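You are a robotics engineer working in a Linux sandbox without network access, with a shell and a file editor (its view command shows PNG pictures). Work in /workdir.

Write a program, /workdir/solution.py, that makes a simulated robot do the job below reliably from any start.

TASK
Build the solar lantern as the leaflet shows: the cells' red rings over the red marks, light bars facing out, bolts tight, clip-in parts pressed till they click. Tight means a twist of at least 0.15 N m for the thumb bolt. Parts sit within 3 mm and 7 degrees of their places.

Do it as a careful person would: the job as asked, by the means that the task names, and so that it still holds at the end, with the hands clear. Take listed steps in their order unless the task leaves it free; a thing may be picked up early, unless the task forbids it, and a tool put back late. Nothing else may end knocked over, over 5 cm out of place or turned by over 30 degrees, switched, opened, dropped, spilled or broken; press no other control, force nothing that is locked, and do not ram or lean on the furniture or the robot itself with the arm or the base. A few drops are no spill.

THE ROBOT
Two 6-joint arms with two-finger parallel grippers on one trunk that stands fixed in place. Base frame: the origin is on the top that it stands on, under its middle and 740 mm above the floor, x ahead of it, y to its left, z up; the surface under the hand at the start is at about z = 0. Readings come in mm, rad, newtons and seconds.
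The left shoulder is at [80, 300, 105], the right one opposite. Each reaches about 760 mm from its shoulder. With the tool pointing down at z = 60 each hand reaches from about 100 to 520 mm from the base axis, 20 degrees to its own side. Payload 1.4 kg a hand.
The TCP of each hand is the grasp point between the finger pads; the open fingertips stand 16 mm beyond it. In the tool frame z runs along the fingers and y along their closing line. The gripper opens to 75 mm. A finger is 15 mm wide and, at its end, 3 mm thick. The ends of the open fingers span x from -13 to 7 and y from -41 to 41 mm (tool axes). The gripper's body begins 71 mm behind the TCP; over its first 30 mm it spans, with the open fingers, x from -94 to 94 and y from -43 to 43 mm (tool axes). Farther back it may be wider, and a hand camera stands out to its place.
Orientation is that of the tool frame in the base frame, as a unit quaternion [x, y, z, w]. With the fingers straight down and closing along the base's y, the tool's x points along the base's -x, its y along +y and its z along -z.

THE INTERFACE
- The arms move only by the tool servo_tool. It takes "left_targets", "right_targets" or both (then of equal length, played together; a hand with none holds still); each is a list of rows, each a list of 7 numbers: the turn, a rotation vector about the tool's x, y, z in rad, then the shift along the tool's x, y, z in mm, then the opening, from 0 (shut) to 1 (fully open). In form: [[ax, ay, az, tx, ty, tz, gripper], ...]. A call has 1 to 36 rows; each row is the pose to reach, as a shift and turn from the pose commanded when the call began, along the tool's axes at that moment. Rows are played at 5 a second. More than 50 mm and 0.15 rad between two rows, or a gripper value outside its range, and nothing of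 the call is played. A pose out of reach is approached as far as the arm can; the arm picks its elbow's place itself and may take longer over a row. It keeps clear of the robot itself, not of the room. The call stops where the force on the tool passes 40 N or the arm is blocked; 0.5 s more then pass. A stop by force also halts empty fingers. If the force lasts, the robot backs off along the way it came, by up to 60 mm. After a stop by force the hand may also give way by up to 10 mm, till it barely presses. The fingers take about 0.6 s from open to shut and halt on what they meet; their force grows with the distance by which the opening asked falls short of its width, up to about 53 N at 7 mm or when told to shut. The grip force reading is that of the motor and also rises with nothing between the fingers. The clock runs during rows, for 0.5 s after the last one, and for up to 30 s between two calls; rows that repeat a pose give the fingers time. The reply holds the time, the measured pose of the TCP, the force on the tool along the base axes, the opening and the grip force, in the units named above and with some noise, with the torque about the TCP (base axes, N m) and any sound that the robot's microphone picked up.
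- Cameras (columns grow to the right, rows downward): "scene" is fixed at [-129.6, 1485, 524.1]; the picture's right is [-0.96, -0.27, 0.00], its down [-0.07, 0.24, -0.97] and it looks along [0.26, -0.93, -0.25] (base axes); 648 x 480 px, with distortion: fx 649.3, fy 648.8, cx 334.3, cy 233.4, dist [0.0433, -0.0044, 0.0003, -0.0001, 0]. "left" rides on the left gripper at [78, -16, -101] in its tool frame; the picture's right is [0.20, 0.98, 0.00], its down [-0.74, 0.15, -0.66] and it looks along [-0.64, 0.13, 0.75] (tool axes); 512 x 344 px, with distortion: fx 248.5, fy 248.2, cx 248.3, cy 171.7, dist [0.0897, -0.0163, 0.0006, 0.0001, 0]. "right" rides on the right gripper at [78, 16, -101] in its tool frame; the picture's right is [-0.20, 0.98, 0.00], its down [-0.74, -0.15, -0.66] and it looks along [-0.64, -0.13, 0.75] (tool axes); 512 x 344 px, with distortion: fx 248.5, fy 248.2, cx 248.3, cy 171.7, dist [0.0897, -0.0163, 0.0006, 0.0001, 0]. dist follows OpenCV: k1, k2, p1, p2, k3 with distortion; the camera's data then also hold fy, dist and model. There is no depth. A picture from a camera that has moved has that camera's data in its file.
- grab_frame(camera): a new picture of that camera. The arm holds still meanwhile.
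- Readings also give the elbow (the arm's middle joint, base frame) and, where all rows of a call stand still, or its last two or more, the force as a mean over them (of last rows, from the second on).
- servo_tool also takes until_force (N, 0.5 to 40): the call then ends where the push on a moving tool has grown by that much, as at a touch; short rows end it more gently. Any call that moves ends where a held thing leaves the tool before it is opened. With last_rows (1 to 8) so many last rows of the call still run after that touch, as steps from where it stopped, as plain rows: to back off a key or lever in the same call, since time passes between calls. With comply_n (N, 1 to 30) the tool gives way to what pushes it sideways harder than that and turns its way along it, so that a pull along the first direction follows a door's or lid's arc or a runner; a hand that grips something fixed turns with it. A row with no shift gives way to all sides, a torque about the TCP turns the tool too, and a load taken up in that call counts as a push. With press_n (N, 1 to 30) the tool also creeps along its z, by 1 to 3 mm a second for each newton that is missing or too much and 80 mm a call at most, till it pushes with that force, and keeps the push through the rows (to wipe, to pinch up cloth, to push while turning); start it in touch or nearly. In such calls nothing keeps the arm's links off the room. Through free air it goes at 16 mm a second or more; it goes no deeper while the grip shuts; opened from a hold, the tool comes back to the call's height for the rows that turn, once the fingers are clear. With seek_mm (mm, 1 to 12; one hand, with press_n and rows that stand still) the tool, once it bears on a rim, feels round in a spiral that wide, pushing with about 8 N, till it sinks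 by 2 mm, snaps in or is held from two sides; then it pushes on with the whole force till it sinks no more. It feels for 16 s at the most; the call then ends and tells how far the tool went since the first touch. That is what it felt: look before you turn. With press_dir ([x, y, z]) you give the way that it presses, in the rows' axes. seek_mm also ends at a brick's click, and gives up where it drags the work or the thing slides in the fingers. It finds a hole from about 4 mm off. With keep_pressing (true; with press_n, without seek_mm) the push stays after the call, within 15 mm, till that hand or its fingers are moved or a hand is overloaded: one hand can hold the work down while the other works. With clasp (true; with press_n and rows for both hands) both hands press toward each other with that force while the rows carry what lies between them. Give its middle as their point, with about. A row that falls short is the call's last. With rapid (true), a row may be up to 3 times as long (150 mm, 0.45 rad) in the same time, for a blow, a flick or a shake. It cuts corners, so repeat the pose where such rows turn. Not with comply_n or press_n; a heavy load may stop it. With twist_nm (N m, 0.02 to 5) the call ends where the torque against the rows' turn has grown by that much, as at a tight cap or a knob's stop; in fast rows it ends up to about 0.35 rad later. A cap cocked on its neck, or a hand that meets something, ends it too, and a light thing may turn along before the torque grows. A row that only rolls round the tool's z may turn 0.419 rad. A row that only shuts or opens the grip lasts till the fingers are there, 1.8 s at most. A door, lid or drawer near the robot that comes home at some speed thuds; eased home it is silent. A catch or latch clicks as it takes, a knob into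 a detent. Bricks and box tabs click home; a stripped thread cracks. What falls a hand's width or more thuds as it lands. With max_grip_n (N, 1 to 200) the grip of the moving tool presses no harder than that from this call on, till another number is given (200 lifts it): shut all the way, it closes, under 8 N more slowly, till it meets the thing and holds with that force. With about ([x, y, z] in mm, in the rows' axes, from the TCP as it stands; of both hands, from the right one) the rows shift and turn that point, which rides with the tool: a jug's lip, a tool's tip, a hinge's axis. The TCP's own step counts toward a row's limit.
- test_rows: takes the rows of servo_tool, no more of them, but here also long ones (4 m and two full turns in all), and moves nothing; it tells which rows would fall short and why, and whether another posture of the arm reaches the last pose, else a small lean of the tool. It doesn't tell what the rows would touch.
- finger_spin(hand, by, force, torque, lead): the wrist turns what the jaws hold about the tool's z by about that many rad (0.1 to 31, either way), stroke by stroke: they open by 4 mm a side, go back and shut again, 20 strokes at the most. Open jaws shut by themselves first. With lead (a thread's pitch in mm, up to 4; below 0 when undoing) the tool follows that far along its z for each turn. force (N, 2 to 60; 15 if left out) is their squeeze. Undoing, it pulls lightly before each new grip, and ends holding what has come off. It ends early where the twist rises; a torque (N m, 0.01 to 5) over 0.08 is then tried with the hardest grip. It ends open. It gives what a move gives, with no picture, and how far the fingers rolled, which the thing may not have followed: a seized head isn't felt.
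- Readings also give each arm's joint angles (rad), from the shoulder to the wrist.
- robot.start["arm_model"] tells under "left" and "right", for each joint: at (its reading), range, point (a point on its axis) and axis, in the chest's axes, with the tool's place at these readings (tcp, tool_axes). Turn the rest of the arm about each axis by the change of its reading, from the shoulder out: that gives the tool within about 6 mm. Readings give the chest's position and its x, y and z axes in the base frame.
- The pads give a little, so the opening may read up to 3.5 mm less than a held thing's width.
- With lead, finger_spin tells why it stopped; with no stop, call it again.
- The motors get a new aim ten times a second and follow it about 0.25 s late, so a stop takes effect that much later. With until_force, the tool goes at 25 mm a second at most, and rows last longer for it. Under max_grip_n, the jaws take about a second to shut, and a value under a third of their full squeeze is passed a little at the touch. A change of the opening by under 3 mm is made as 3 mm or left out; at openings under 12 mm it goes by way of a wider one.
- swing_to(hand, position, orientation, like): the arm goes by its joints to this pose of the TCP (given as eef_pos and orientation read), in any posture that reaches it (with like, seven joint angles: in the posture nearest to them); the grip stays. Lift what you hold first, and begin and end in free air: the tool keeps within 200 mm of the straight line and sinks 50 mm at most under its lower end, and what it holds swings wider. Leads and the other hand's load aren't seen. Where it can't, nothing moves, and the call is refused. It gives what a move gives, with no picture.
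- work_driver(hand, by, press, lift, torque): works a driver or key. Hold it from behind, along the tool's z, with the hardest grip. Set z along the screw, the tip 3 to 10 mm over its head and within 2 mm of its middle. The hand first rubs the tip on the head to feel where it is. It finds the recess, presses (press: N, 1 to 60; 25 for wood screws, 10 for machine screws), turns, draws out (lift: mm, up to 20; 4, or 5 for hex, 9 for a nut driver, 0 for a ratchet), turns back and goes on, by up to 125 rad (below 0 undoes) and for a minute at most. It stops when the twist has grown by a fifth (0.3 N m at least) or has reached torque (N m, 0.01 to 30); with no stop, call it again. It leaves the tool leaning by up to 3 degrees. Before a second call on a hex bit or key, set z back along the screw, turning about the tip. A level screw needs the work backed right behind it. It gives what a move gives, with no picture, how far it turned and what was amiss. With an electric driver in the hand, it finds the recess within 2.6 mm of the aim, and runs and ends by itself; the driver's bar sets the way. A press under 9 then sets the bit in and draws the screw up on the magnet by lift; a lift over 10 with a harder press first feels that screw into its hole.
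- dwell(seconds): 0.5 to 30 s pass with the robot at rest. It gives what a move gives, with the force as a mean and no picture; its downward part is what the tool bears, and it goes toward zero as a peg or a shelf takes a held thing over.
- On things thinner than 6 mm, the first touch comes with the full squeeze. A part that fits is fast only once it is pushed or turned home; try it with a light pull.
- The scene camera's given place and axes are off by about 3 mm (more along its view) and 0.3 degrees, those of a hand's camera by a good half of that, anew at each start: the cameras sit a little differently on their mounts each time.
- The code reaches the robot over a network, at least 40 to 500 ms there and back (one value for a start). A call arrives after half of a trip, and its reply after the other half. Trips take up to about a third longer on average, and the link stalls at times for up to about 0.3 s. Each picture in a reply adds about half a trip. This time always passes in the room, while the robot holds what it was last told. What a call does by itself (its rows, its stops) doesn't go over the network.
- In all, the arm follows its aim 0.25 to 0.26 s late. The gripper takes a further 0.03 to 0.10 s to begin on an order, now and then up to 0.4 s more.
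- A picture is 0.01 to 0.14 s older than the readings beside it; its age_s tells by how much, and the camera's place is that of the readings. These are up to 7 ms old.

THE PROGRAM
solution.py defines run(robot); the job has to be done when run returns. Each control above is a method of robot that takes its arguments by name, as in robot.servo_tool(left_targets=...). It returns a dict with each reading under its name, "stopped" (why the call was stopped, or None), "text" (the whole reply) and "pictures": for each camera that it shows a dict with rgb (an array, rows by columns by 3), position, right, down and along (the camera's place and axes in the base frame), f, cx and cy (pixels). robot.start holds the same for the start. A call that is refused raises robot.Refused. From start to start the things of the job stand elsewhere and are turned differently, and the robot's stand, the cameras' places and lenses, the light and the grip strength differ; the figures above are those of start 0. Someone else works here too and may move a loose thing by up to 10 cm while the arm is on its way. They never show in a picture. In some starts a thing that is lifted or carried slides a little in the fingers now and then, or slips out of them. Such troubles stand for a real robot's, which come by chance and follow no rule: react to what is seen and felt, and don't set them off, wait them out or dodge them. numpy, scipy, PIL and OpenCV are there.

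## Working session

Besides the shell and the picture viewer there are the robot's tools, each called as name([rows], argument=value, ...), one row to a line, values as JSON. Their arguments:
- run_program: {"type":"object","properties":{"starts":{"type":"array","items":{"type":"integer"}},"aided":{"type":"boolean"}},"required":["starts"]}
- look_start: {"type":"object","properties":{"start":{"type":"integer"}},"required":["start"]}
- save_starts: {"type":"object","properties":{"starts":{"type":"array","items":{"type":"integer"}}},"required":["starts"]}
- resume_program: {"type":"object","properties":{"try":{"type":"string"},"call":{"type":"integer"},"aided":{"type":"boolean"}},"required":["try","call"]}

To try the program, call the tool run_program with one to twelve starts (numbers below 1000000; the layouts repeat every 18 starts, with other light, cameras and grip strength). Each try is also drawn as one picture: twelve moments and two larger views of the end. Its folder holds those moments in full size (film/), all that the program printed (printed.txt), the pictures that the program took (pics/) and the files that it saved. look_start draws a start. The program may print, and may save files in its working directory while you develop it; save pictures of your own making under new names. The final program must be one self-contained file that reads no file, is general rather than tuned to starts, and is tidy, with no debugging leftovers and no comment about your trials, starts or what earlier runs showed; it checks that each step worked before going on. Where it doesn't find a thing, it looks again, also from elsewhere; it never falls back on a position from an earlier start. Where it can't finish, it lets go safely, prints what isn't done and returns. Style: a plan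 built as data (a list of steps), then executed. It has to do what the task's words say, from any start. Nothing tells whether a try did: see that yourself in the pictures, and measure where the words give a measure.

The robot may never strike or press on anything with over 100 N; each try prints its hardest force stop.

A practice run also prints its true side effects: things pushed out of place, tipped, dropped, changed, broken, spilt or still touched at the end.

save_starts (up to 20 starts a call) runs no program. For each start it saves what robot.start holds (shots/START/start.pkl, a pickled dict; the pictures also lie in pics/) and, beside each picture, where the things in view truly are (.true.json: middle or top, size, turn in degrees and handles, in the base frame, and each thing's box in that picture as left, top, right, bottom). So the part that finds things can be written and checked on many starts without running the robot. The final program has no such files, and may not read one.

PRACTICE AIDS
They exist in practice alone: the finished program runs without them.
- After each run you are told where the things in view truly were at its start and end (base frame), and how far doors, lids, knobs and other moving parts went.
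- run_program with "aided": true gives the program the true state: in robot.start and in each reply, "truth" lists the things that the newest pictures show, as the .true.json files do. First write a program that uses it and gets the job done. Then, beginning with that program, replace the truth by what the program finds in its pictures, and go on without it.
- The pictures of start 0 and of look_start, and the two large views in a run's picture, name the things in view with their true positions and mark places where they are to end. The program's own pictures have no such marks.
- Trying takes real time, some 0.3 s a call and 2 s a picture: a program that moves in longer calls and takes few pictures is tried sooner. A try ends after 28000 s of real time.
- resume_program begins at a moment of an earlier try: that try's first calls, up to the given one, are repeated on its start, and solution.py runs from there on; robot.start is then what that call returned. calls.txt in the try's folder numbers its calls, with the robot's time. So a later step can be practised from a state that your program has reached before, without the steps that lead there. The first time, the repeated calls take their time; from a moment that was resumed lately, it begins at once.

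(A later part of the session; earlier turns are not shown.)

View /tmp/a.png

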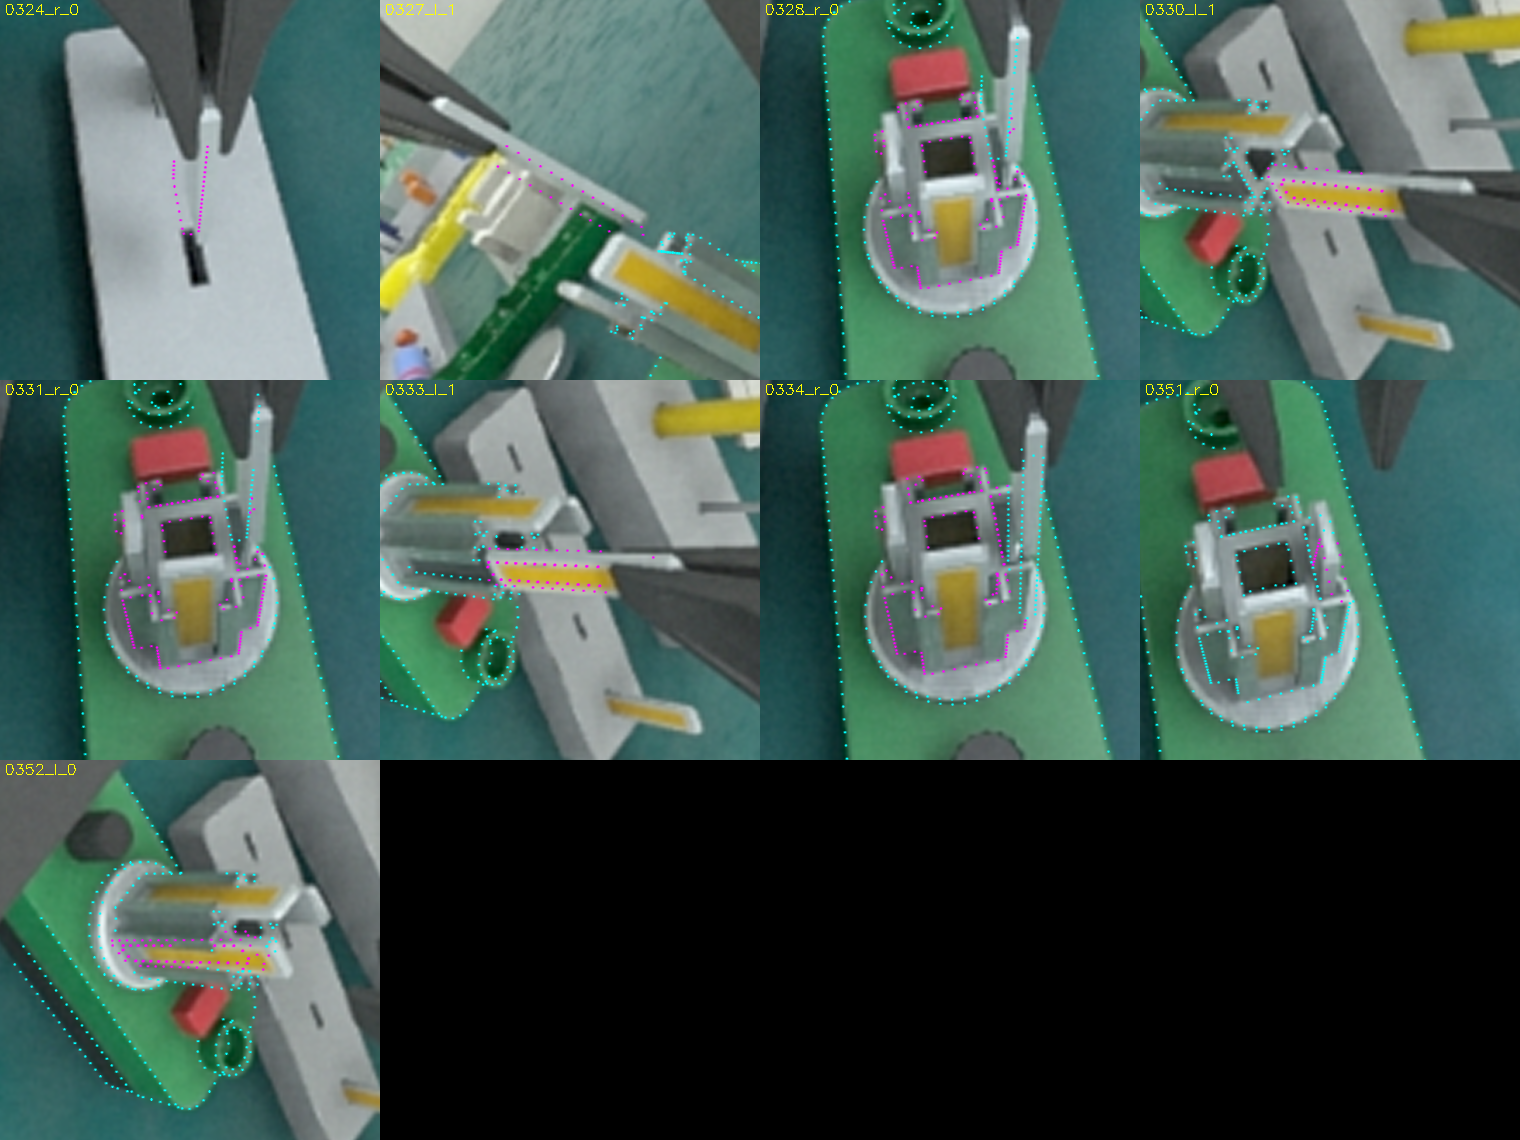

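```bash
cd /workdir && cat src/30_vision.py; cat src/45_belief.py | sed -n 1,75p
```

```text
# ---------------------------------------------------------------- pictures and edges

TAP = 0.5
TAPS = np.arange(-4, 4.01, TAP)
BLUR = 0.8
PALETTE = {name: COLOURS[name] for name in ('table', 'black', 'green', 'grey', 'red', 'purple', 'blue', 'yellow', 'navy')}
PALETTE['glass'] = (88, 112, 108)


def tint(rgb):
    """Colours in a space in which shade counts for little."""
    logs = np.log(rgb + 32.0)
    return np.stack([logs[..., 0] - logs[..., 1], logs[..., 2] - logs[..., 1], 0.33 * logs[..., 1]], -1)


class Lens:
    def __init__(self, data):
        self.size = np.array(np.shape(data['rgb'])[1::-1])
        self.focal = np.array([data['f'], data.get('fy', data['f'])])
        self.centre = np.array([data['cx'], data['cy']])
        self.dist = np.array(data.get('dist', np.zeros(5)), float)

    def project(self, points):
        """Pixels of points that are given in the camera's frame."""
        x, y = np.moveaxis(points[..., :2] / np.maximum(points[..., 2:], 1.0), -1, 0)
        k1, k2, p1, p2, _ = self.dist
        square = np.minimum(x * x + y * y, 2.5)
        gain = 1 + square * (k1 + k2 * square)
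        bent = (x * gain + 2 * p1 * x * y + p2 * (square + 2 * x * x),
                y * gain + 2 * p2 * x * y + p1 * (square + 2 * y * y))
        return np.stack(bent, -1) * self.focal + self.centre

    def rays(self, pixels):
        matrix = np.diag(np.r_[self.focal, 1.0])
        matrix[:2, 2] = self.centre
        flat = cv2.undistortPoints(np.asarray(pixels, float).reshape(-1, 1, 2), matrix, self.dist)[:, 0]
        return unit(np.c_[flat, np.ones(len(flat))])

    def shows(self, pixels, margin=0):
        return ((pixels > margin) & (pixels < self.size - 1 - margin)).all(-1)

    def at(self, image, pixels):
        spots = np.clip(np.rint(pixels).astype(int), 0, self.size - 1)
        return image[spots[..., 1], spots[..., 0]]

    def silhouette(self, shape, seen, grown=0):
        """A mask that covers each solid of a shape."""
        mask = np.zeros(self.size[::-1], np.uint8)
        for solid in shape.solids:
            corners = apply(seen, solid.corners())
            points = np.linspace(corners[:, None], corners[None], 5).reshape(-1, 3)
            points = points[points[:, 2] > 0.4 * norm(points)]
            if len(points):
                cv2.fillConvexPoly(mask, cv2.convexHull(np.rint(self.project(points)).astype(np.int32)), 1)
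        return cv2.dilate(mask, np.ones((2 * grown + 1,) * 2)) > 0


class Picture(Lens):
    def __init__(self, data):
        super().__init__(data)
        self.rgb = np.asarray(data['rgb'], np.float32)
        self.slopes, self.blurs = {}, {}
        self.hidden = np.zeros(self.rgb.shape[:2], bool)

    def tints(self):
        return tint(cv2.GaussianBlur(self.rgb, (0, 0), 0.7))

    def paints(self):
        """For each pixel, the number of the nearest colour of the palette."""
        return np.argmin([norm(self.tints - tint(np.array(colour))) for colour in PALETTE.values()], 0)

    def painted(self, name):
        return self.paints == list(PALETTE).index(name)

    def soft(self, blur):
        if blur not in self.blurs:
            self.blurs[blur] = cv2.GaussianBlur(self.rgb, (0, 0), blur)
        return self.blurs[blur]

    def slope(self, blur):
        """Colour gradients along x and y, scaled so that any clear edge has a length near 1."""
        if blur not in self.slopes:
            soft = self.soft(blur)
            both = np.dstack([cv2.Sobel(soft, -1, 1, 0, scale=1 / 8), cv2.Sobel(soft, -1, 0, 1, scale=1 / 8)])
            power = (both ** 2).sum(2)
            level = np.sqrt(cv2.GaussianBlur(power, (0, 0), 1.5 * blur) + power)
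            self.slopes[blur] = both * (~self.hidden / (0.7 * level + 6.0 / blur))[..., None]
        return self.slopes[blur]


def lookup(image, pixels, way=cv2.INTER_LINEAR):
    return cv2.remap(image, pixels.astype(np.float32), None, way, borderMode=cv2.BORDER_REPLICATE)


class Outline:
    """The edges of the first thing of a scene as a camera should see them, with the colours on their two sides.

    A thing that stands off the bench can have anything behind it, so those colours are taken from the picture."""

    def __init__(self, picture, camera, scene, spacing=2.5):
        shape, place = scene[0]
        self.picture, self.camera, self.scene = picture, camera, scene
        seen = inv(camera) @ place
        eye = inv(seen)[:3, 3]
        pitch = spacing * norm(eye - shape.middle) / picture.focal[0]
        marks = [piece.edge_marks(eye, pitch) for piece in shape.pieces]
        self.points = np.vstack([piece.points_at(m) for piece, m in zip(shape.pieces, marks)])
        tangents = np.vstack([m[:, 5:8] @ piece.frame[:3, :3].T for piece, m in zip(shape.pieces, marks)])
        self.edge = np.concatenate([100 * k + m[:, 8] for k, m in enumerate(marks)]).astype(int)
        ahead = apply(seen, self.points)
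        self.range = norm(ahead)
        self.pixels = picture.project(ahead)
        along = picture.project(ahead + 0.1 * tangents @ seen[:3, :3].T) - self.pixels
        self.normals = unit(along)[:, ::-1] * (1, -1)
        stretch = norm(along) * 10 * self.range / picture.focal[0]
        curve = np.concatenate([piece.radius * m[:, 7] for piece, m in zip(shape.pieces, marks)])
        self.slack = self.range / 110 + np.sqrt(0.6 * curve * self.range / picture.focal[0]) / np.maximum(stretch, 0.25)
        self.keep(picture.shows(self.pixels, 4) & (ahead[:, 2] > 20) & (stretch > 0.25))
        depth, colour, owner = self.across(np.array([-0.2, 0.2]))
        self.contrast = colour[:, 1] - colour[:, 0]
        self.outward = np.diff((owner != 0) * 1)[:, 0] * (apply(place, self.points)[:, 2] > 45)
        self.inner = np.where(self.outward[:, None] > 0, colour[:, 0], colour[:, 1])
        gap = np.where(owner == 0, np.abs(depth - self.range[:, None]), np.inf).min(1)
        telling = norm(self.contrast) > np.where(owner.max(1) > 0, 45, 14)
        telling |= (self.outward != 0) & (owner.min(1) < 0)
        self.keep((gap < self.slack) & (depth.min(1) > self.range - self.slack) & telling)

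    def keep(self, rows):
        for name in ('points', 'edge', 'slack', 'range', 'pixels', 'normals', 'contrast', 'outward', 'inner', 'kernel', 'zero'):
            if hasattr(self, name):
                setattr(self, name, getattr(self, name)[rows])

    def __len__(self):
        return len(self.points)

    def across(self, offsets):
        pixels = self.pixels[:, None] + offsets[:, None] * self.normals[:, None]
        rays = self.picture.rays(pixels) @ self.camera[:3, :3].T if len(self) else np.zeros((0, 3))
        depth, colour, owner = trace(self.scene, self.camera[:3, 3], rays)
        size = pixels.shape[:2]
        return depth.reshape(size), colour.reshape(*size, 3), owner.reshape(size)

    def agreement(self, pixels, blur):
        """How well each edge point fits the picture if it lies at pixels (trials x points x 2)."""
        slopes = self.picture.at(self.picture.slope(blur), pixels)
        normals, rows = self.normals.astype(np.float32), self.outward != 0
        slopes = slopes[..., :3] * normals[:, :1] + slopes[..., 3:] * normals[:, 1:]
        fits = np.einsum('tpk,pk->tp', slopes, unit(self.contrast).astype(np.float32))
        if rows.any():
            way = self.outward[rows, None]
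            behind = self.picture.at(self.picture.soft(blur), pixels[:, rows] + (1 + 1.5 * blur) * way * normals[rows])
            fits[:, rows] = np.einsum('tpk,tpk->tp', slopes[:, rows], way * unit(behind - self.inner[rows]))
        return fits * self.picture.shows(pixels)

    def prepare(self):
        """Draws the expected colour profile across each edge point; its slope is the filter that finds it."""
        offsets = np.arange(-4.125, 4.2, TAP / 2)
        _, colour, owner = self.across(offsets)
        behind = self.picture.at(self.picture.soft(1.0), self.pixels + 3.5 * self.outward[:, None] * self.normals)
        colour = np.where(((owner != 0) & (self.outward[:, None] * offsets > 0))[..., None], behind[:, None], colour)
        self.contrast = np.where(self.outward[:, None], self.outward[:, None] * (behind - self.inner), self.contrast)
        colour = (colour[:, ::2] + colour[:, 1::2]) / 2
        slope = gaussian_filter1d(colour, BLUR / TAP, axis=1, order=1, mode='nearest')
        self.kernel = (slope * np.exp(-0.5 * (TAPS / 1.2) ** 2)[:, None])[:, 4:-4]
        own = self.respond(slope)
        best = own[:, 1:-1].argmax(1) + 1
        self.zero = peak_at(own, best) * TAP - 2
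        self.kernel = self.kernel / np.maximum(own.max(1), 1e-6)[:, None, None]
        self.keep((np.abs(self.zero) < 0.7) & (np.sqrt(np.maximum(own.max(1), 0)) > 4))
        return self

    def respond(self, slope):
        windows = np.lib.stride_tricks.sliding_window_view(slope, self.kernel.shape[1], axis=1)
        return np.einsum('psck,pkc->ps', windows, self.kernel)

    def measure(self, pixels, reach):
        """Offset along the normal of the edge nearest to each pixel, and its strength (1: as expected)."""
        offsets = np.arange(-reach - 3, reach + 3.01, TAP)
        line = pixels[:, None] + offsets[:, None] * self.normals[:, None]
        along = (self.normals[:, ::-1] * (1, -1))[:, None]
        profile = sum(lookup(self.picture.rgb, line + k * along, cv2.INTER_CUBIC) for k in (-0.9, 0, 0.9)) / 3
        response = self.respond(np.gradient(profile, axis=1))
        places = offsets[4:-4]
        inner = response[:, 1:-1]
        crest = (inner >= response[:, :-2]) & (inner >= response[:, 2:]) & (inner > 0)
        merit = crest * np.minimum(inner, 1.0) * np.exp(-0.5 * (places[1:-1] / (0.7 * reach)) ** 2)
        best = merit.argmax(1) + 1
        strength = response[np.arange(len(best)), best] * (merit.max(1) > 0)
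        return places[0] + peak_at(response, best) * TAP - self.zero, strength

    def jacobian(self, seen):
        """Pixels of the points, and their motion along the normals for a twist of the thing in its own frame."""
        ahead = apply(seen, self.points)
        pixels = self.picture.project(ahead)
        moved = self.picture.project(ahead[:, None] + 0.01 * seen[:3, :3].T) - pixels[:, None]
        pull = np.einsum('pak,pk->pa', moved, self.normals) * 100
        return pixels, np.c_[pull, np.cross(self.points, pull)]

    def weights(self, strength):
        """Points of one edge share their bias, so a long edge counts for less than its number of points."""
        _, group, count = np.unique(self.edge, return_inverse=True, return_counts=True)
        noise = 0.12 + 9.0 / np.maximum(norm(self.contrast) * np.minimum(strength, 1.5), 1.0)
        bias = 0.015 + (0.13 * self.picture.focal[0] / self.range) ** 2
        return (strength > 0.2) / (noise ** 2 + bias * count[group])


def peak_at(curves, index):
    rows = np.arange(len(curves))
    before, at, after = (curves[rows, index + k] for k in (-1, 0, 1))
    return index + np.clip(0.5 * (before - after) / np.minimum(before - 2 * at + after, -1e-9), -1, 1)


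def rough_fit(outline, seen, doubt, dice):
    """Draws poses from the doubt about a thing and narrows them down to the one whose edges agree best."""
    root = np.linalg.cholesky(doubt + 1e-10 * np.eye(6))
    rows = np.linspace(0, len(outline) - 1, min(len(outline), 110)).astype(int)
    outline.keep(rows)

    def pixels_for(draws):
        twists = draws @ root.T
        points = outline.points @ Rotation.from_rotvec(twists[:, 3:]).as_matrix().transpose(0, 2, 1)
        return outline.picture.project(apply(seen, points + twists[:, None, :3]))

    sway = np.sqrt(((pixels_for(np.eye(6)) - outline.pixels) ** 2).sum(2).mean(1).sum())
    kept, scatter, count = np.zeros((1, 6)), 1.3, int(np.clip(12 * sway ** 2, 200, 1200))
    while True:
        blur = 4.0 if sway * scatter > 12 else 2.0 if sway * scatter > 3 else 1.0
        draws = np.vstack([kept, kept[np.arange(count) % len(kept)] + scatter * dice.normal(size=(count, 6))])
        merit = outline.agreement(pixels_for(draws), blur).mean(1) - 0.004 * (draws ** 2).sum(1)
        kept, scatter, count = draws[np.argsort(-merit)[:10]], scatter * 0.4, 250
        if sway * scatter < 0.6:
            return root @ kept[0], merit.max()


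Fit = namedtuple('Fit', 'place information edges count')


def fine_fit(picture, camera, scene, start, doubt):
    """Moves the first thing of a scene until its edges lie on the picture's. The doubt is about its place there."""
    shape, expected = scene[0]
    scene, place = list(scene), start
    prior = np.linalg.inv(doubt + 1e-10 * np.eye(6))
    for reach in (3, 2):
        scene[0] = shape, place
        outline = Outline(picture, camera, scene)
        if len(outline) < 8 or len(outline.prepare()) < 8:
            return None
        offsets, strength = outline.measure(outline.pixels, reach)
        targets = outline.pixels + offsets[:, None] * outline.normals
        for step in range(5):
            pixels, jacobian = outline.jacobian(inv(camera) @ place)
            misses = ((targets - pixels) * outline.normals).sum(1)
            weights = outline.weights(strength) / (1 + (misses / max(0.55, reach / (step + 1.5))) ** 2) ** 2
            information = (jacobian.T * weights) @ jacobian
            pull = jacobian.T @ (weights * misses) + prior @ twist_of(inv(place) @ expected)
            place = place @ step_of(np.linalg.solve(information + prior, pull))
    pixels, jacobian = outline.jacobian(inv(camera) @ place)
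    misses = ((targets - pixels) * outline.normals).sum(1)
    found = (np.abs(misses) < 0.9) & (strength > 0.25)
    return Fit(place, information, found.mean(), len(outline))


def expected_colours(picture, camera, scene, pixels):
    """The colours that a scene gives the pixels, with a camera's blur, and who owns each pixel."""
    spots = pixels[:, None] + np.array([(0, 0), (1.4, 0), (-0.7, 1.2), (-0.7, -1.2)])
    _, colours, owners = trace(scene, camera[:3, 3], picture.rays(spots) @ camera[:3, :3].T)
    return colours.reshape(-1, 4, 3).mean(1), owners[::4]


def pixels_around(picture, shape, seen, most=500):
    rows, columns = np.nonzero(picture.silhouette(shape, seen, 3))
    return np.c_[columns, rows][::max(1, len(rows) // most)]


def likeness(picture, camera, scene, shades=(1,)):
    """The share of the pixels on and round the first thing of a scene that have its colours, in the best of some shades."""
    shape, place = scene[0]
    pixels = pixels_around(picture, shape, inv(camera) @ place)
    if len(pixels) < 10:
        return 0.0
    colours, owners = expected_colours(picture, camera, scene, pixels)
    good = np.exp(-(norm(tint(np.multiply.outer(shades, colours)) - picture.at(picture.tints, pixels)) / 0.28) ** 2)
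    inside, beside = (good[:, owners == owner].mean(1).max() if owner in owners else 1.0 * (owner < 0) for owner in (0, -1))
    return inside * (0.5 + 0.5 * beside) if len(shades) == 1 else inside
# ---------------------------------------------------------------- what the robot believes

def spread_of(*values):
    """A twist's covariance from its standard deviations: x, y, z in mm, then three turns in degrees."""
    return np.diag((np.array(values) * (1, 1, 1, DEG, DEG, DEG)) ** 2)


class Belief:
    """One Kalman filter over the errors of the arms, of the cameras' mounts and of the things' places."""

    def __init__(self):
        self.frames = []
        self.covariance = np.zeros((0, 0))

    def enrol(self, frame, covariance):
        start = len(self.covariance)
        self.frames.append(frame)
        self.covariance = block_diag(self.covariance, covariance)
        return slice(start, len(self.covariance))

    def save(self):
        return self.covariance.copy(), [dict(vars(frame)) for frame in self.frames]

    def restore(self, saved):
        self.covariance = saved[0].copy()
        for frame, state in zip(self.frames, saved[1]):
            vars(frame).update(state)

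    def relation(self, frame, reference):
        """The pose of a frame as seen from another, and how its error depends on the state."""
        seen = inv(reference.pose()) @ frame.pose()
        return seen, frame.jacobian() - adjoint(inv(seen)) @ reference.jacobian()

    def doubt(self, frame, reference):
        jacobian = self.relation(frame, reference)[1]
        return jacobian @ self.covariance @ jacobian.T

    def learn(self, frame, reference, seen, information):
        """Takes in a measurement of where a frame is, as seen from another."""
        expected, jacobian = self.relation(frame, reference)
        shared = self.covariance @ jacobian.T
        gain = shared @ np.linalg.solve(np.eye(6) + information @ jacobian @ shared, information)
        change = gain @ twist_of(inv(expected) @ seen)
        self.covariance -= gain @ shared.T
        self.covariance = (self.covariance + self.covariance.T) / 2
        for each in self.frames:
            each.nudge(change[each.slots])


class Frame:
    """A pose on top of its parent's; its error is a twist in its own axes."""

    def __init__(self, belief, parent, local, covariance):
        self.belief, self.parent, self.local = belief, parent, local
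        self.slots = belief.enrol(self, covariance)

    def pose(self):
        return self.parent.pose() @ self.local if self.parent else self.local

    def own_jacobian(self):
        return np.eye(6)

    def jacobian(self):
        out = np.zeros((6, len(self.belief.covariance)))
        if self.parent:
            out += adjoint(inv(self.local)) @ self.parent.jacobian()
        out[:, self.slots] += self.own_jacobian()
        return out

    def nudge(self, change):
        self.local = self.local @ step_of(change)

    def loosen(self, covariance):
        self.belief.covariance[self.slots, self.slots] += covariance
```

```bash
cd /workdir && cat dev/ds.py; for s in 2 4; do echo == $s; awk '/before light bar 2/{p=1} p' runs/023_start$s/dbg.txt | egrep -v "STATE" | sed 's/; deck[^;]*//; s/; core[^;]*//; s/foot[^;]*; //' | cut -c1-150 | tail -42; done
```

```text
exec(open('/workdir/dev/all.py').read())
@functools.cache
def picmap(d):
    calls=[c[0] for c in pickle.load(open(d+'/log.pkl','rb')) if c[1]=='grab_frame']
    files=sorted((f for f in glob.glob(d+'/pics/*.png') if not f.split('/')[-1].startswith('000')),key=lambda f:int(f.split('/')[-1].split('_')[0]))
    return dict(zip(calls[::-1],files[::-1]))
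def rawpics(run,a,b): return [(n,cv2.imread(f)[::-1,::-1].copy()) for n,f in sorted(picmap(rundir(run)).items()) if a<=n<=b]
def calls(run,a,b): return [c for c in pickle.load(open(rundir(run)+'/log.pkl','rb')) if a<=c[0]<=b]
class Shot:
    def __init__(s,f):
        s.name=f.split('/')[-3][:3]+':'+f.split('/')[-1][:-4]; d=s.d=pickle.load(open(f,'rb')); fo,c,di=d['lens']
        rgb=np.load(f[:-3]+'npz')['rgb'] if 'pic' not in d else cv2.imread(picmap(f.rsplit('/',2)[0])[d['pic']])[...,::-1]
        s.picture=Picture(dict(rgb=rgb,f=fo[0],fy=fo[1],cx=c[0],cy=c[1],dist=di)); s.cam=d['cam']
        for shape,place in hand_shapes(d['hand'],d['width']): s.picture.hidden|=s.picture.silhouette(shape,inv(s.cam)@place,2)
        s.k=next((i for i,t in enumerate(d['things']) if np.allclose(t[1],d['last']) and t[2]),None); s.kind=d['things'][s.k][0] if s.k is not None else None
    def scene(s,k=None,place=None):
        k=s.k if k is None else k; T=s.d['things']; sh=lambda kind:foot_shape([(14.4,-11.1),(14.4,11.1)]) if kind=='foot' else SHAPES[kind]
        return [(sh(T[k][0]),T[k][1] if place is None else place)]+[(sh(t[0]),t[1]) for i,t in enumerate(T) if i!=k]+hand_shapes(s.d['hand'],s.d['width'])+hand_shapes(*s.d['other'])
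    def side(s,size=200,k=None,place=None,tag=''):
        sc=s.scene(k,place); pic=s.picture; P=pic.project(apply(inv(s.cam)@sc[0][1],sc[0][0].skin)); c=(P.min(0)+P.max(0))/2; h=(P.max(0)-P.min(0)).max()/2+8
        g=np.linspace(h,-h,size); px=np.stack(np.meshgrid(g,g),-1)+c
        real=lookup(pic.rgb,px,cv2.INTER_CUBIC); col=trace(sc,s.cam[:3,3],pic.rays(px)@s.cam[:3,:3].T)[1].reshape(size,size,3)
        im=np.clip(np.vstack([real,col])[...,::-1],0,255).astype(np.uint8).copy(); cv2.putText(im,s.name[4:]+tag,(2,12),0,0.45,(0,255,255),1); return im
def shots(run,a=0,b=9999,kinds=None,tags=None):
    out=[]
    for f in sorted(glob.glob(rundir(run)+'/ov/*.pkl')):
        n=f.split('/')[-1][:-4]
        if a<=int(n[:4])<=b and (not tags or n.split('_')[2] in tags):
            d=pickle.load(open(f,'rb'))
            if kinds and not any(t[0] in kinds and t[2] and np.allclose(t[1],d['last']) for t in d['things']): continue
            s=Shot(f)
            if s.kind and s.picture.shows(s.picture.project(apply(inv(s.cam)@d['last'],SHAPES[s.kind].middle))): out.append(s)
    return out
if sys.argv[0].endswith('ds.py') and len(sys.argv)>3:
    S=shots(sys.argv[1],int(sys.argv[2]),int(sys.argv[3]),sys.argv[4].split(',') if len(sys.argv)>4 else None)
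    sheet([s.side(int(sys.argv[6]) if len(sys.argv)>6 else 230) for s in S],int(sys.argv[5]) if len(sys.argv)>5 else 7)
def refit(s,doubt,k=None,place=None,dice=np.random.default_rng(0)):
    sc=s.scene(k,place); t=Stub(); t.shape=sc[0][0]; t.pose=lambda:sc[0][1]
    o=Outline(s.picture,s.cam,sc,3.0)
    if len(o)<10: return None,0,0
    tw,m=rough_fit(o,inv(s.cam)@sc[0][1],doubt+Eyes.slack(t,s.cam,1.5),dice)
    f=fine_fit(s.picture,s.cam,sc,sc[0][1]@step_of(tw),9*doubt+Eyes.slack(t,s.cam,8))
    if f is None: return None,0,0
    sc[0]=sc[0][0],f.place
    return f,likeness(s.picture,s.cam,sc,(1,.7,.45)),m
def edges(s,place=None,k=None,size=400,pad=12,box=None):
    sc=s.scene(k,place); o=Outline(s.picture,s.cam,sc,3.0); P=o.pixels if box is None else s.picture.project(apply(inv(s.cam)@sc[0][1],box))
    c=(P.min(0)+P.max(0))/2; h=(P.max(0)-P.min(0)).max()/2+pad; z=size/(2*h); M=np.array([[-z,0,size/2+z*c[0]],[0,-z,size/2+z*c[1]]])
    im=cv2.warpAffine((255*(s.picture.rgb[...,::-1]/255)**(1/1.4)).astype(np.uint8),M,(size,size),flags=cv2.INTER_CUBIC)
    for p in o.pixels@M[:,:2].T+M[:,2]: cv2.circle(im,tuple(int(v) for v in np.rint(p*16)),12,(255,0,255),-1,cv2.LINE_AA,4)
    cv2.putText(im,s.name,(2,12),0,0.45,(0,255,255),1); return im
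== 2
355 take bar right c5.1 w3 | lean 12 x0 o21 c0.8 | lean 12 x15 o15 c2.8 true [404.0, -202.0, 29.0] yaw -90.0 tilt 0 (belief [393.3 -213.7  29. ] -91) 
358 see r bar rack 0.82 [1.3 -0.  0.9 0. -0.2 -0. ]; bar 0.48
364 see r bar 0.38; bar 0.34
364 held w 2.0 true [403.0, -202.0, 65.0] yaw -91.0 tilt 1 (belief [392.2 -214.1  65.9] -92) on foot [123.8 -202.8  65. ]
365 NO TRAVEL left
368 see r bar 0.54; foot 0.73 [-0.8 0.8 0.  0.1 0.  0.2]
367 see l bar 0.40 [0.8 -0.4 1.2 -0.1 0. -0. ]
371 see r bar 0.53; foot 0.62 [1.7 -0.6 0.  0.1 -0.1 -0.1]
370 see l bar 0.52
371 insert doubt 0.45
376 peck [0. 0.] -> [0.5 1.2 12.3 -0. -0.  0.1] lowest 17.17
376 release [0.5 1.2 12.3 -0. -0.  0.1]
380 see r bar 0.70 [-0.4 0.6 -0.4 -0.3 -0.9 3.2]
381 see l bar 0.58 [0.6 -0.1 -0.7 0.4 1.1 0.1]
381 misfit [0.48 -0.82]  true [347.0, 20.0, 70.0] yaw -19.0 tilt 0 (belief [353.8 16.9 69.4] 73) on foot [-1.5 -11.1 70. ]
381 take bar right c4.8 w3 | lean 18 x0 o21 c0.7 | lean 18 x0 o15 c1.8 true [403.0, -244.0, 29.0] yaw -89.0 tilt 0 (belief [392. -256.  29.] -91) on f
383 see r bar rack 0.81 [-0.3 -1.3 0.3 -0.  0.1 0.6]
391 held w 2.0 true [404.0, -244.0, 68.0] yaw -89.0 tilt 1 (belief [392.1 -255.7  69. ] -90) on foot [138.4 -242.1  68. ]
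396 see r deck 0.81
395 see l bar 0.70 [-2.4 0.4 2.6 0.6 0.3 0. ]
396 no view left
397 see r bar 0.55 [-1.2 0.4 -0.5 0.7 0.4 0.1]
400 see r deck 0.76
399 see l bar 0.65
400 insert doubt 0.59
403 peck [0. 0.] -> [-0. -1.7 33. -0.3 0.3 -0. ] lowest 2.50
406 peck [-0.5 0.1] -> [-0.6 -2.3 34.2 -1.2 0.2 0.1] lowest 2.50
409 peck [-0.4 -1.3] -> [-0.9 -0.3 34. -0.7 0.1 -0.2] lowest 2.50
412 see r bar 0.58
411 see l bar 0.65
417 peck [0. 0.1] -> [-0.8 -2.5 2.1 -0.4 -0. -0.2] lowest 2.50
417 release [-0.8 -2.5 2.1 -0.4 -0. -0.2]
421 see r deck 0.74
422 see l bar 0.16
424 see r bar 0.13
426 see l bar 0.20
426 SETBACK the bar is not in its place
426 LOCATE bar [346.9 30.5 70.5] true [348.0, 20.0, 70.0] yaw -19.0 tilt 0 (belief [346.9 30.5 70.5] 159) on foot [-0.5 -10.8 70. ]
456 TROUBLE the bar is not to be found
== 4
331 take bar right c4.2 w3 | lean 12 x0 o21 c0.7 | lean 12 x7 o15 c1.9 true [368.0, -228.0, 29.0] yaw -90.0 tilt 0 (belief [369. -227.3  29. ] -90) on
333 see r bar rack 0.86 [1.1 -1.  0.9 -0. -0.1 0.6]; bar 0.49
341 see r bar 0.43 [-6.1 0.6 -6.7 0.9 8.  0.1]
341 held w 2.1 true [368.0, -229.0, 65.0] yaw -89.0 tilt 0 (belief [368.7 -222.1  58.5] -89) on foot [191.7 16.  65. ]
345 see r bar 0.52 [1.5 -0.1 -0.7 -0.1 -0.7 -0. ]
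344 see l bar 0.52 [-6.7 0.6 -6.9 0.3 -2.8 -0.1]
346 SETBACK the bar does not lie in the fingers as planned
350 see r bar 0.54 [0.4 0.8 0.7 1.  0.7 -0.6]
349 see l deck 0.82 [-1.8 -0.7 0.2 -0.1 0.1 0.1]; bar 0.57
353 see r bar 0.52
352 see l deck 0.83; bar 0.49 [0.5 -0.1 -3.  0.1 -3.9 0.2]
353 insert doubt 0.64
358 peck [0. 0.] -> [-1.1 -0.6 16.6 0. -0.3 0. ] lowest 2.50
361 peck [-0.2 0.5] -> [0.4 -0.4 16.7 0.2 -0.5 0.2] lowest 2.50
364 peck [0. -0.5] -> [-0.5 1.3 16.5 0.3 -0.5 0.4] lowest 2.50
367 see r bar 0.51 [-0.7 -0.3 -0.9 -0.6 -0.5 0.2]
366 see l deck 0.83 [-1.2 -0.1 0.3 -0.  0.  0.1]; bar 0.52
370 peck [0.7 0.6] -> [1.4 2.8 1.5 0.2 -0.4 0. ] lowest 2.50
370 release [1.4 2.8 1.5 0.2 -0.4 0. ]
374 see r deck 0.84; bar 0.49 [0.5 -2.4 4.6 5.8 0.3 -0.8]
375 see l deck 0.84; bar 0.23
377 see r deck 0.70; bar 0.27
379 see l bar 0.23
379 misfit [0.45 4.79]  true [307.0, -44.0, 70.0] yaw -81.0 tilt 0 (belief [319.9 -53.7 75. ] 10) on foot [-1.1 -12.  70. ]
379 SETBACK the bar does not sit right
379 take bar right c4.8 w3 | lean 13 x0 o21 c1.3 | lean 12 x7 o15 c1.9 true [307.0, -44.0, 70.0] yaw -81.0 tilt 0 (belief [319.9 -53.7 75. ] 10) on fo
383 see r bar 0.40 [-2. -0.4 -1.2 -2.6 -1.7 1.6]
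392 SETBACK the fingers missed the bar
392 LOCATE bar [318.2 -54.6 74.2] true [308.0, -45.0, 70.0] yaw -80.0 tilt 0 (belief [318.2 -54.6 74.2] 11) on foot [0.1 -11.2 70. ]
419 find bar True true [369.0, -313.0, 29.0] yaw -89.0 tilt 0 (belief [552.7 -486.1  1.6] -179) on foot [274.6  2.4 29. ]
419 relay bar
419 NO RELAY
419 relay bar
419 NO RELAY
419 relay bar
419 NO RELAY
419 relay bar
419 NO RELAY
419 TROUBLE no hand can bring the bar to its place
```

```bash
cd /workdir && ls && wc -l src/*
```

```text
__pycache__
bak
dev
pics
runs
shots
solution.py
src
start0
   106 src/10_geom.py
   235 src/20_solids.py
   286 src/30_vision.py
   108 src/35_parts.py
   111 src/40_kinematics.py
   132 src/45_belief.py
   204 src/50_arm.py
   261 src/55_eyes.py
    76 src/57_clutter.py
   169 src/60_room.py
   261 src/65_grasps.py
   204 src/70_bench.py
   125 src/75_hands.py
    40 src/78_sites.py
    25 src/80_plan.py
   161 src/83_fitting.py
   107 src/84_screwing.py
   208 src/85_build.py
     9 src/90_run.py
  2828 total
```

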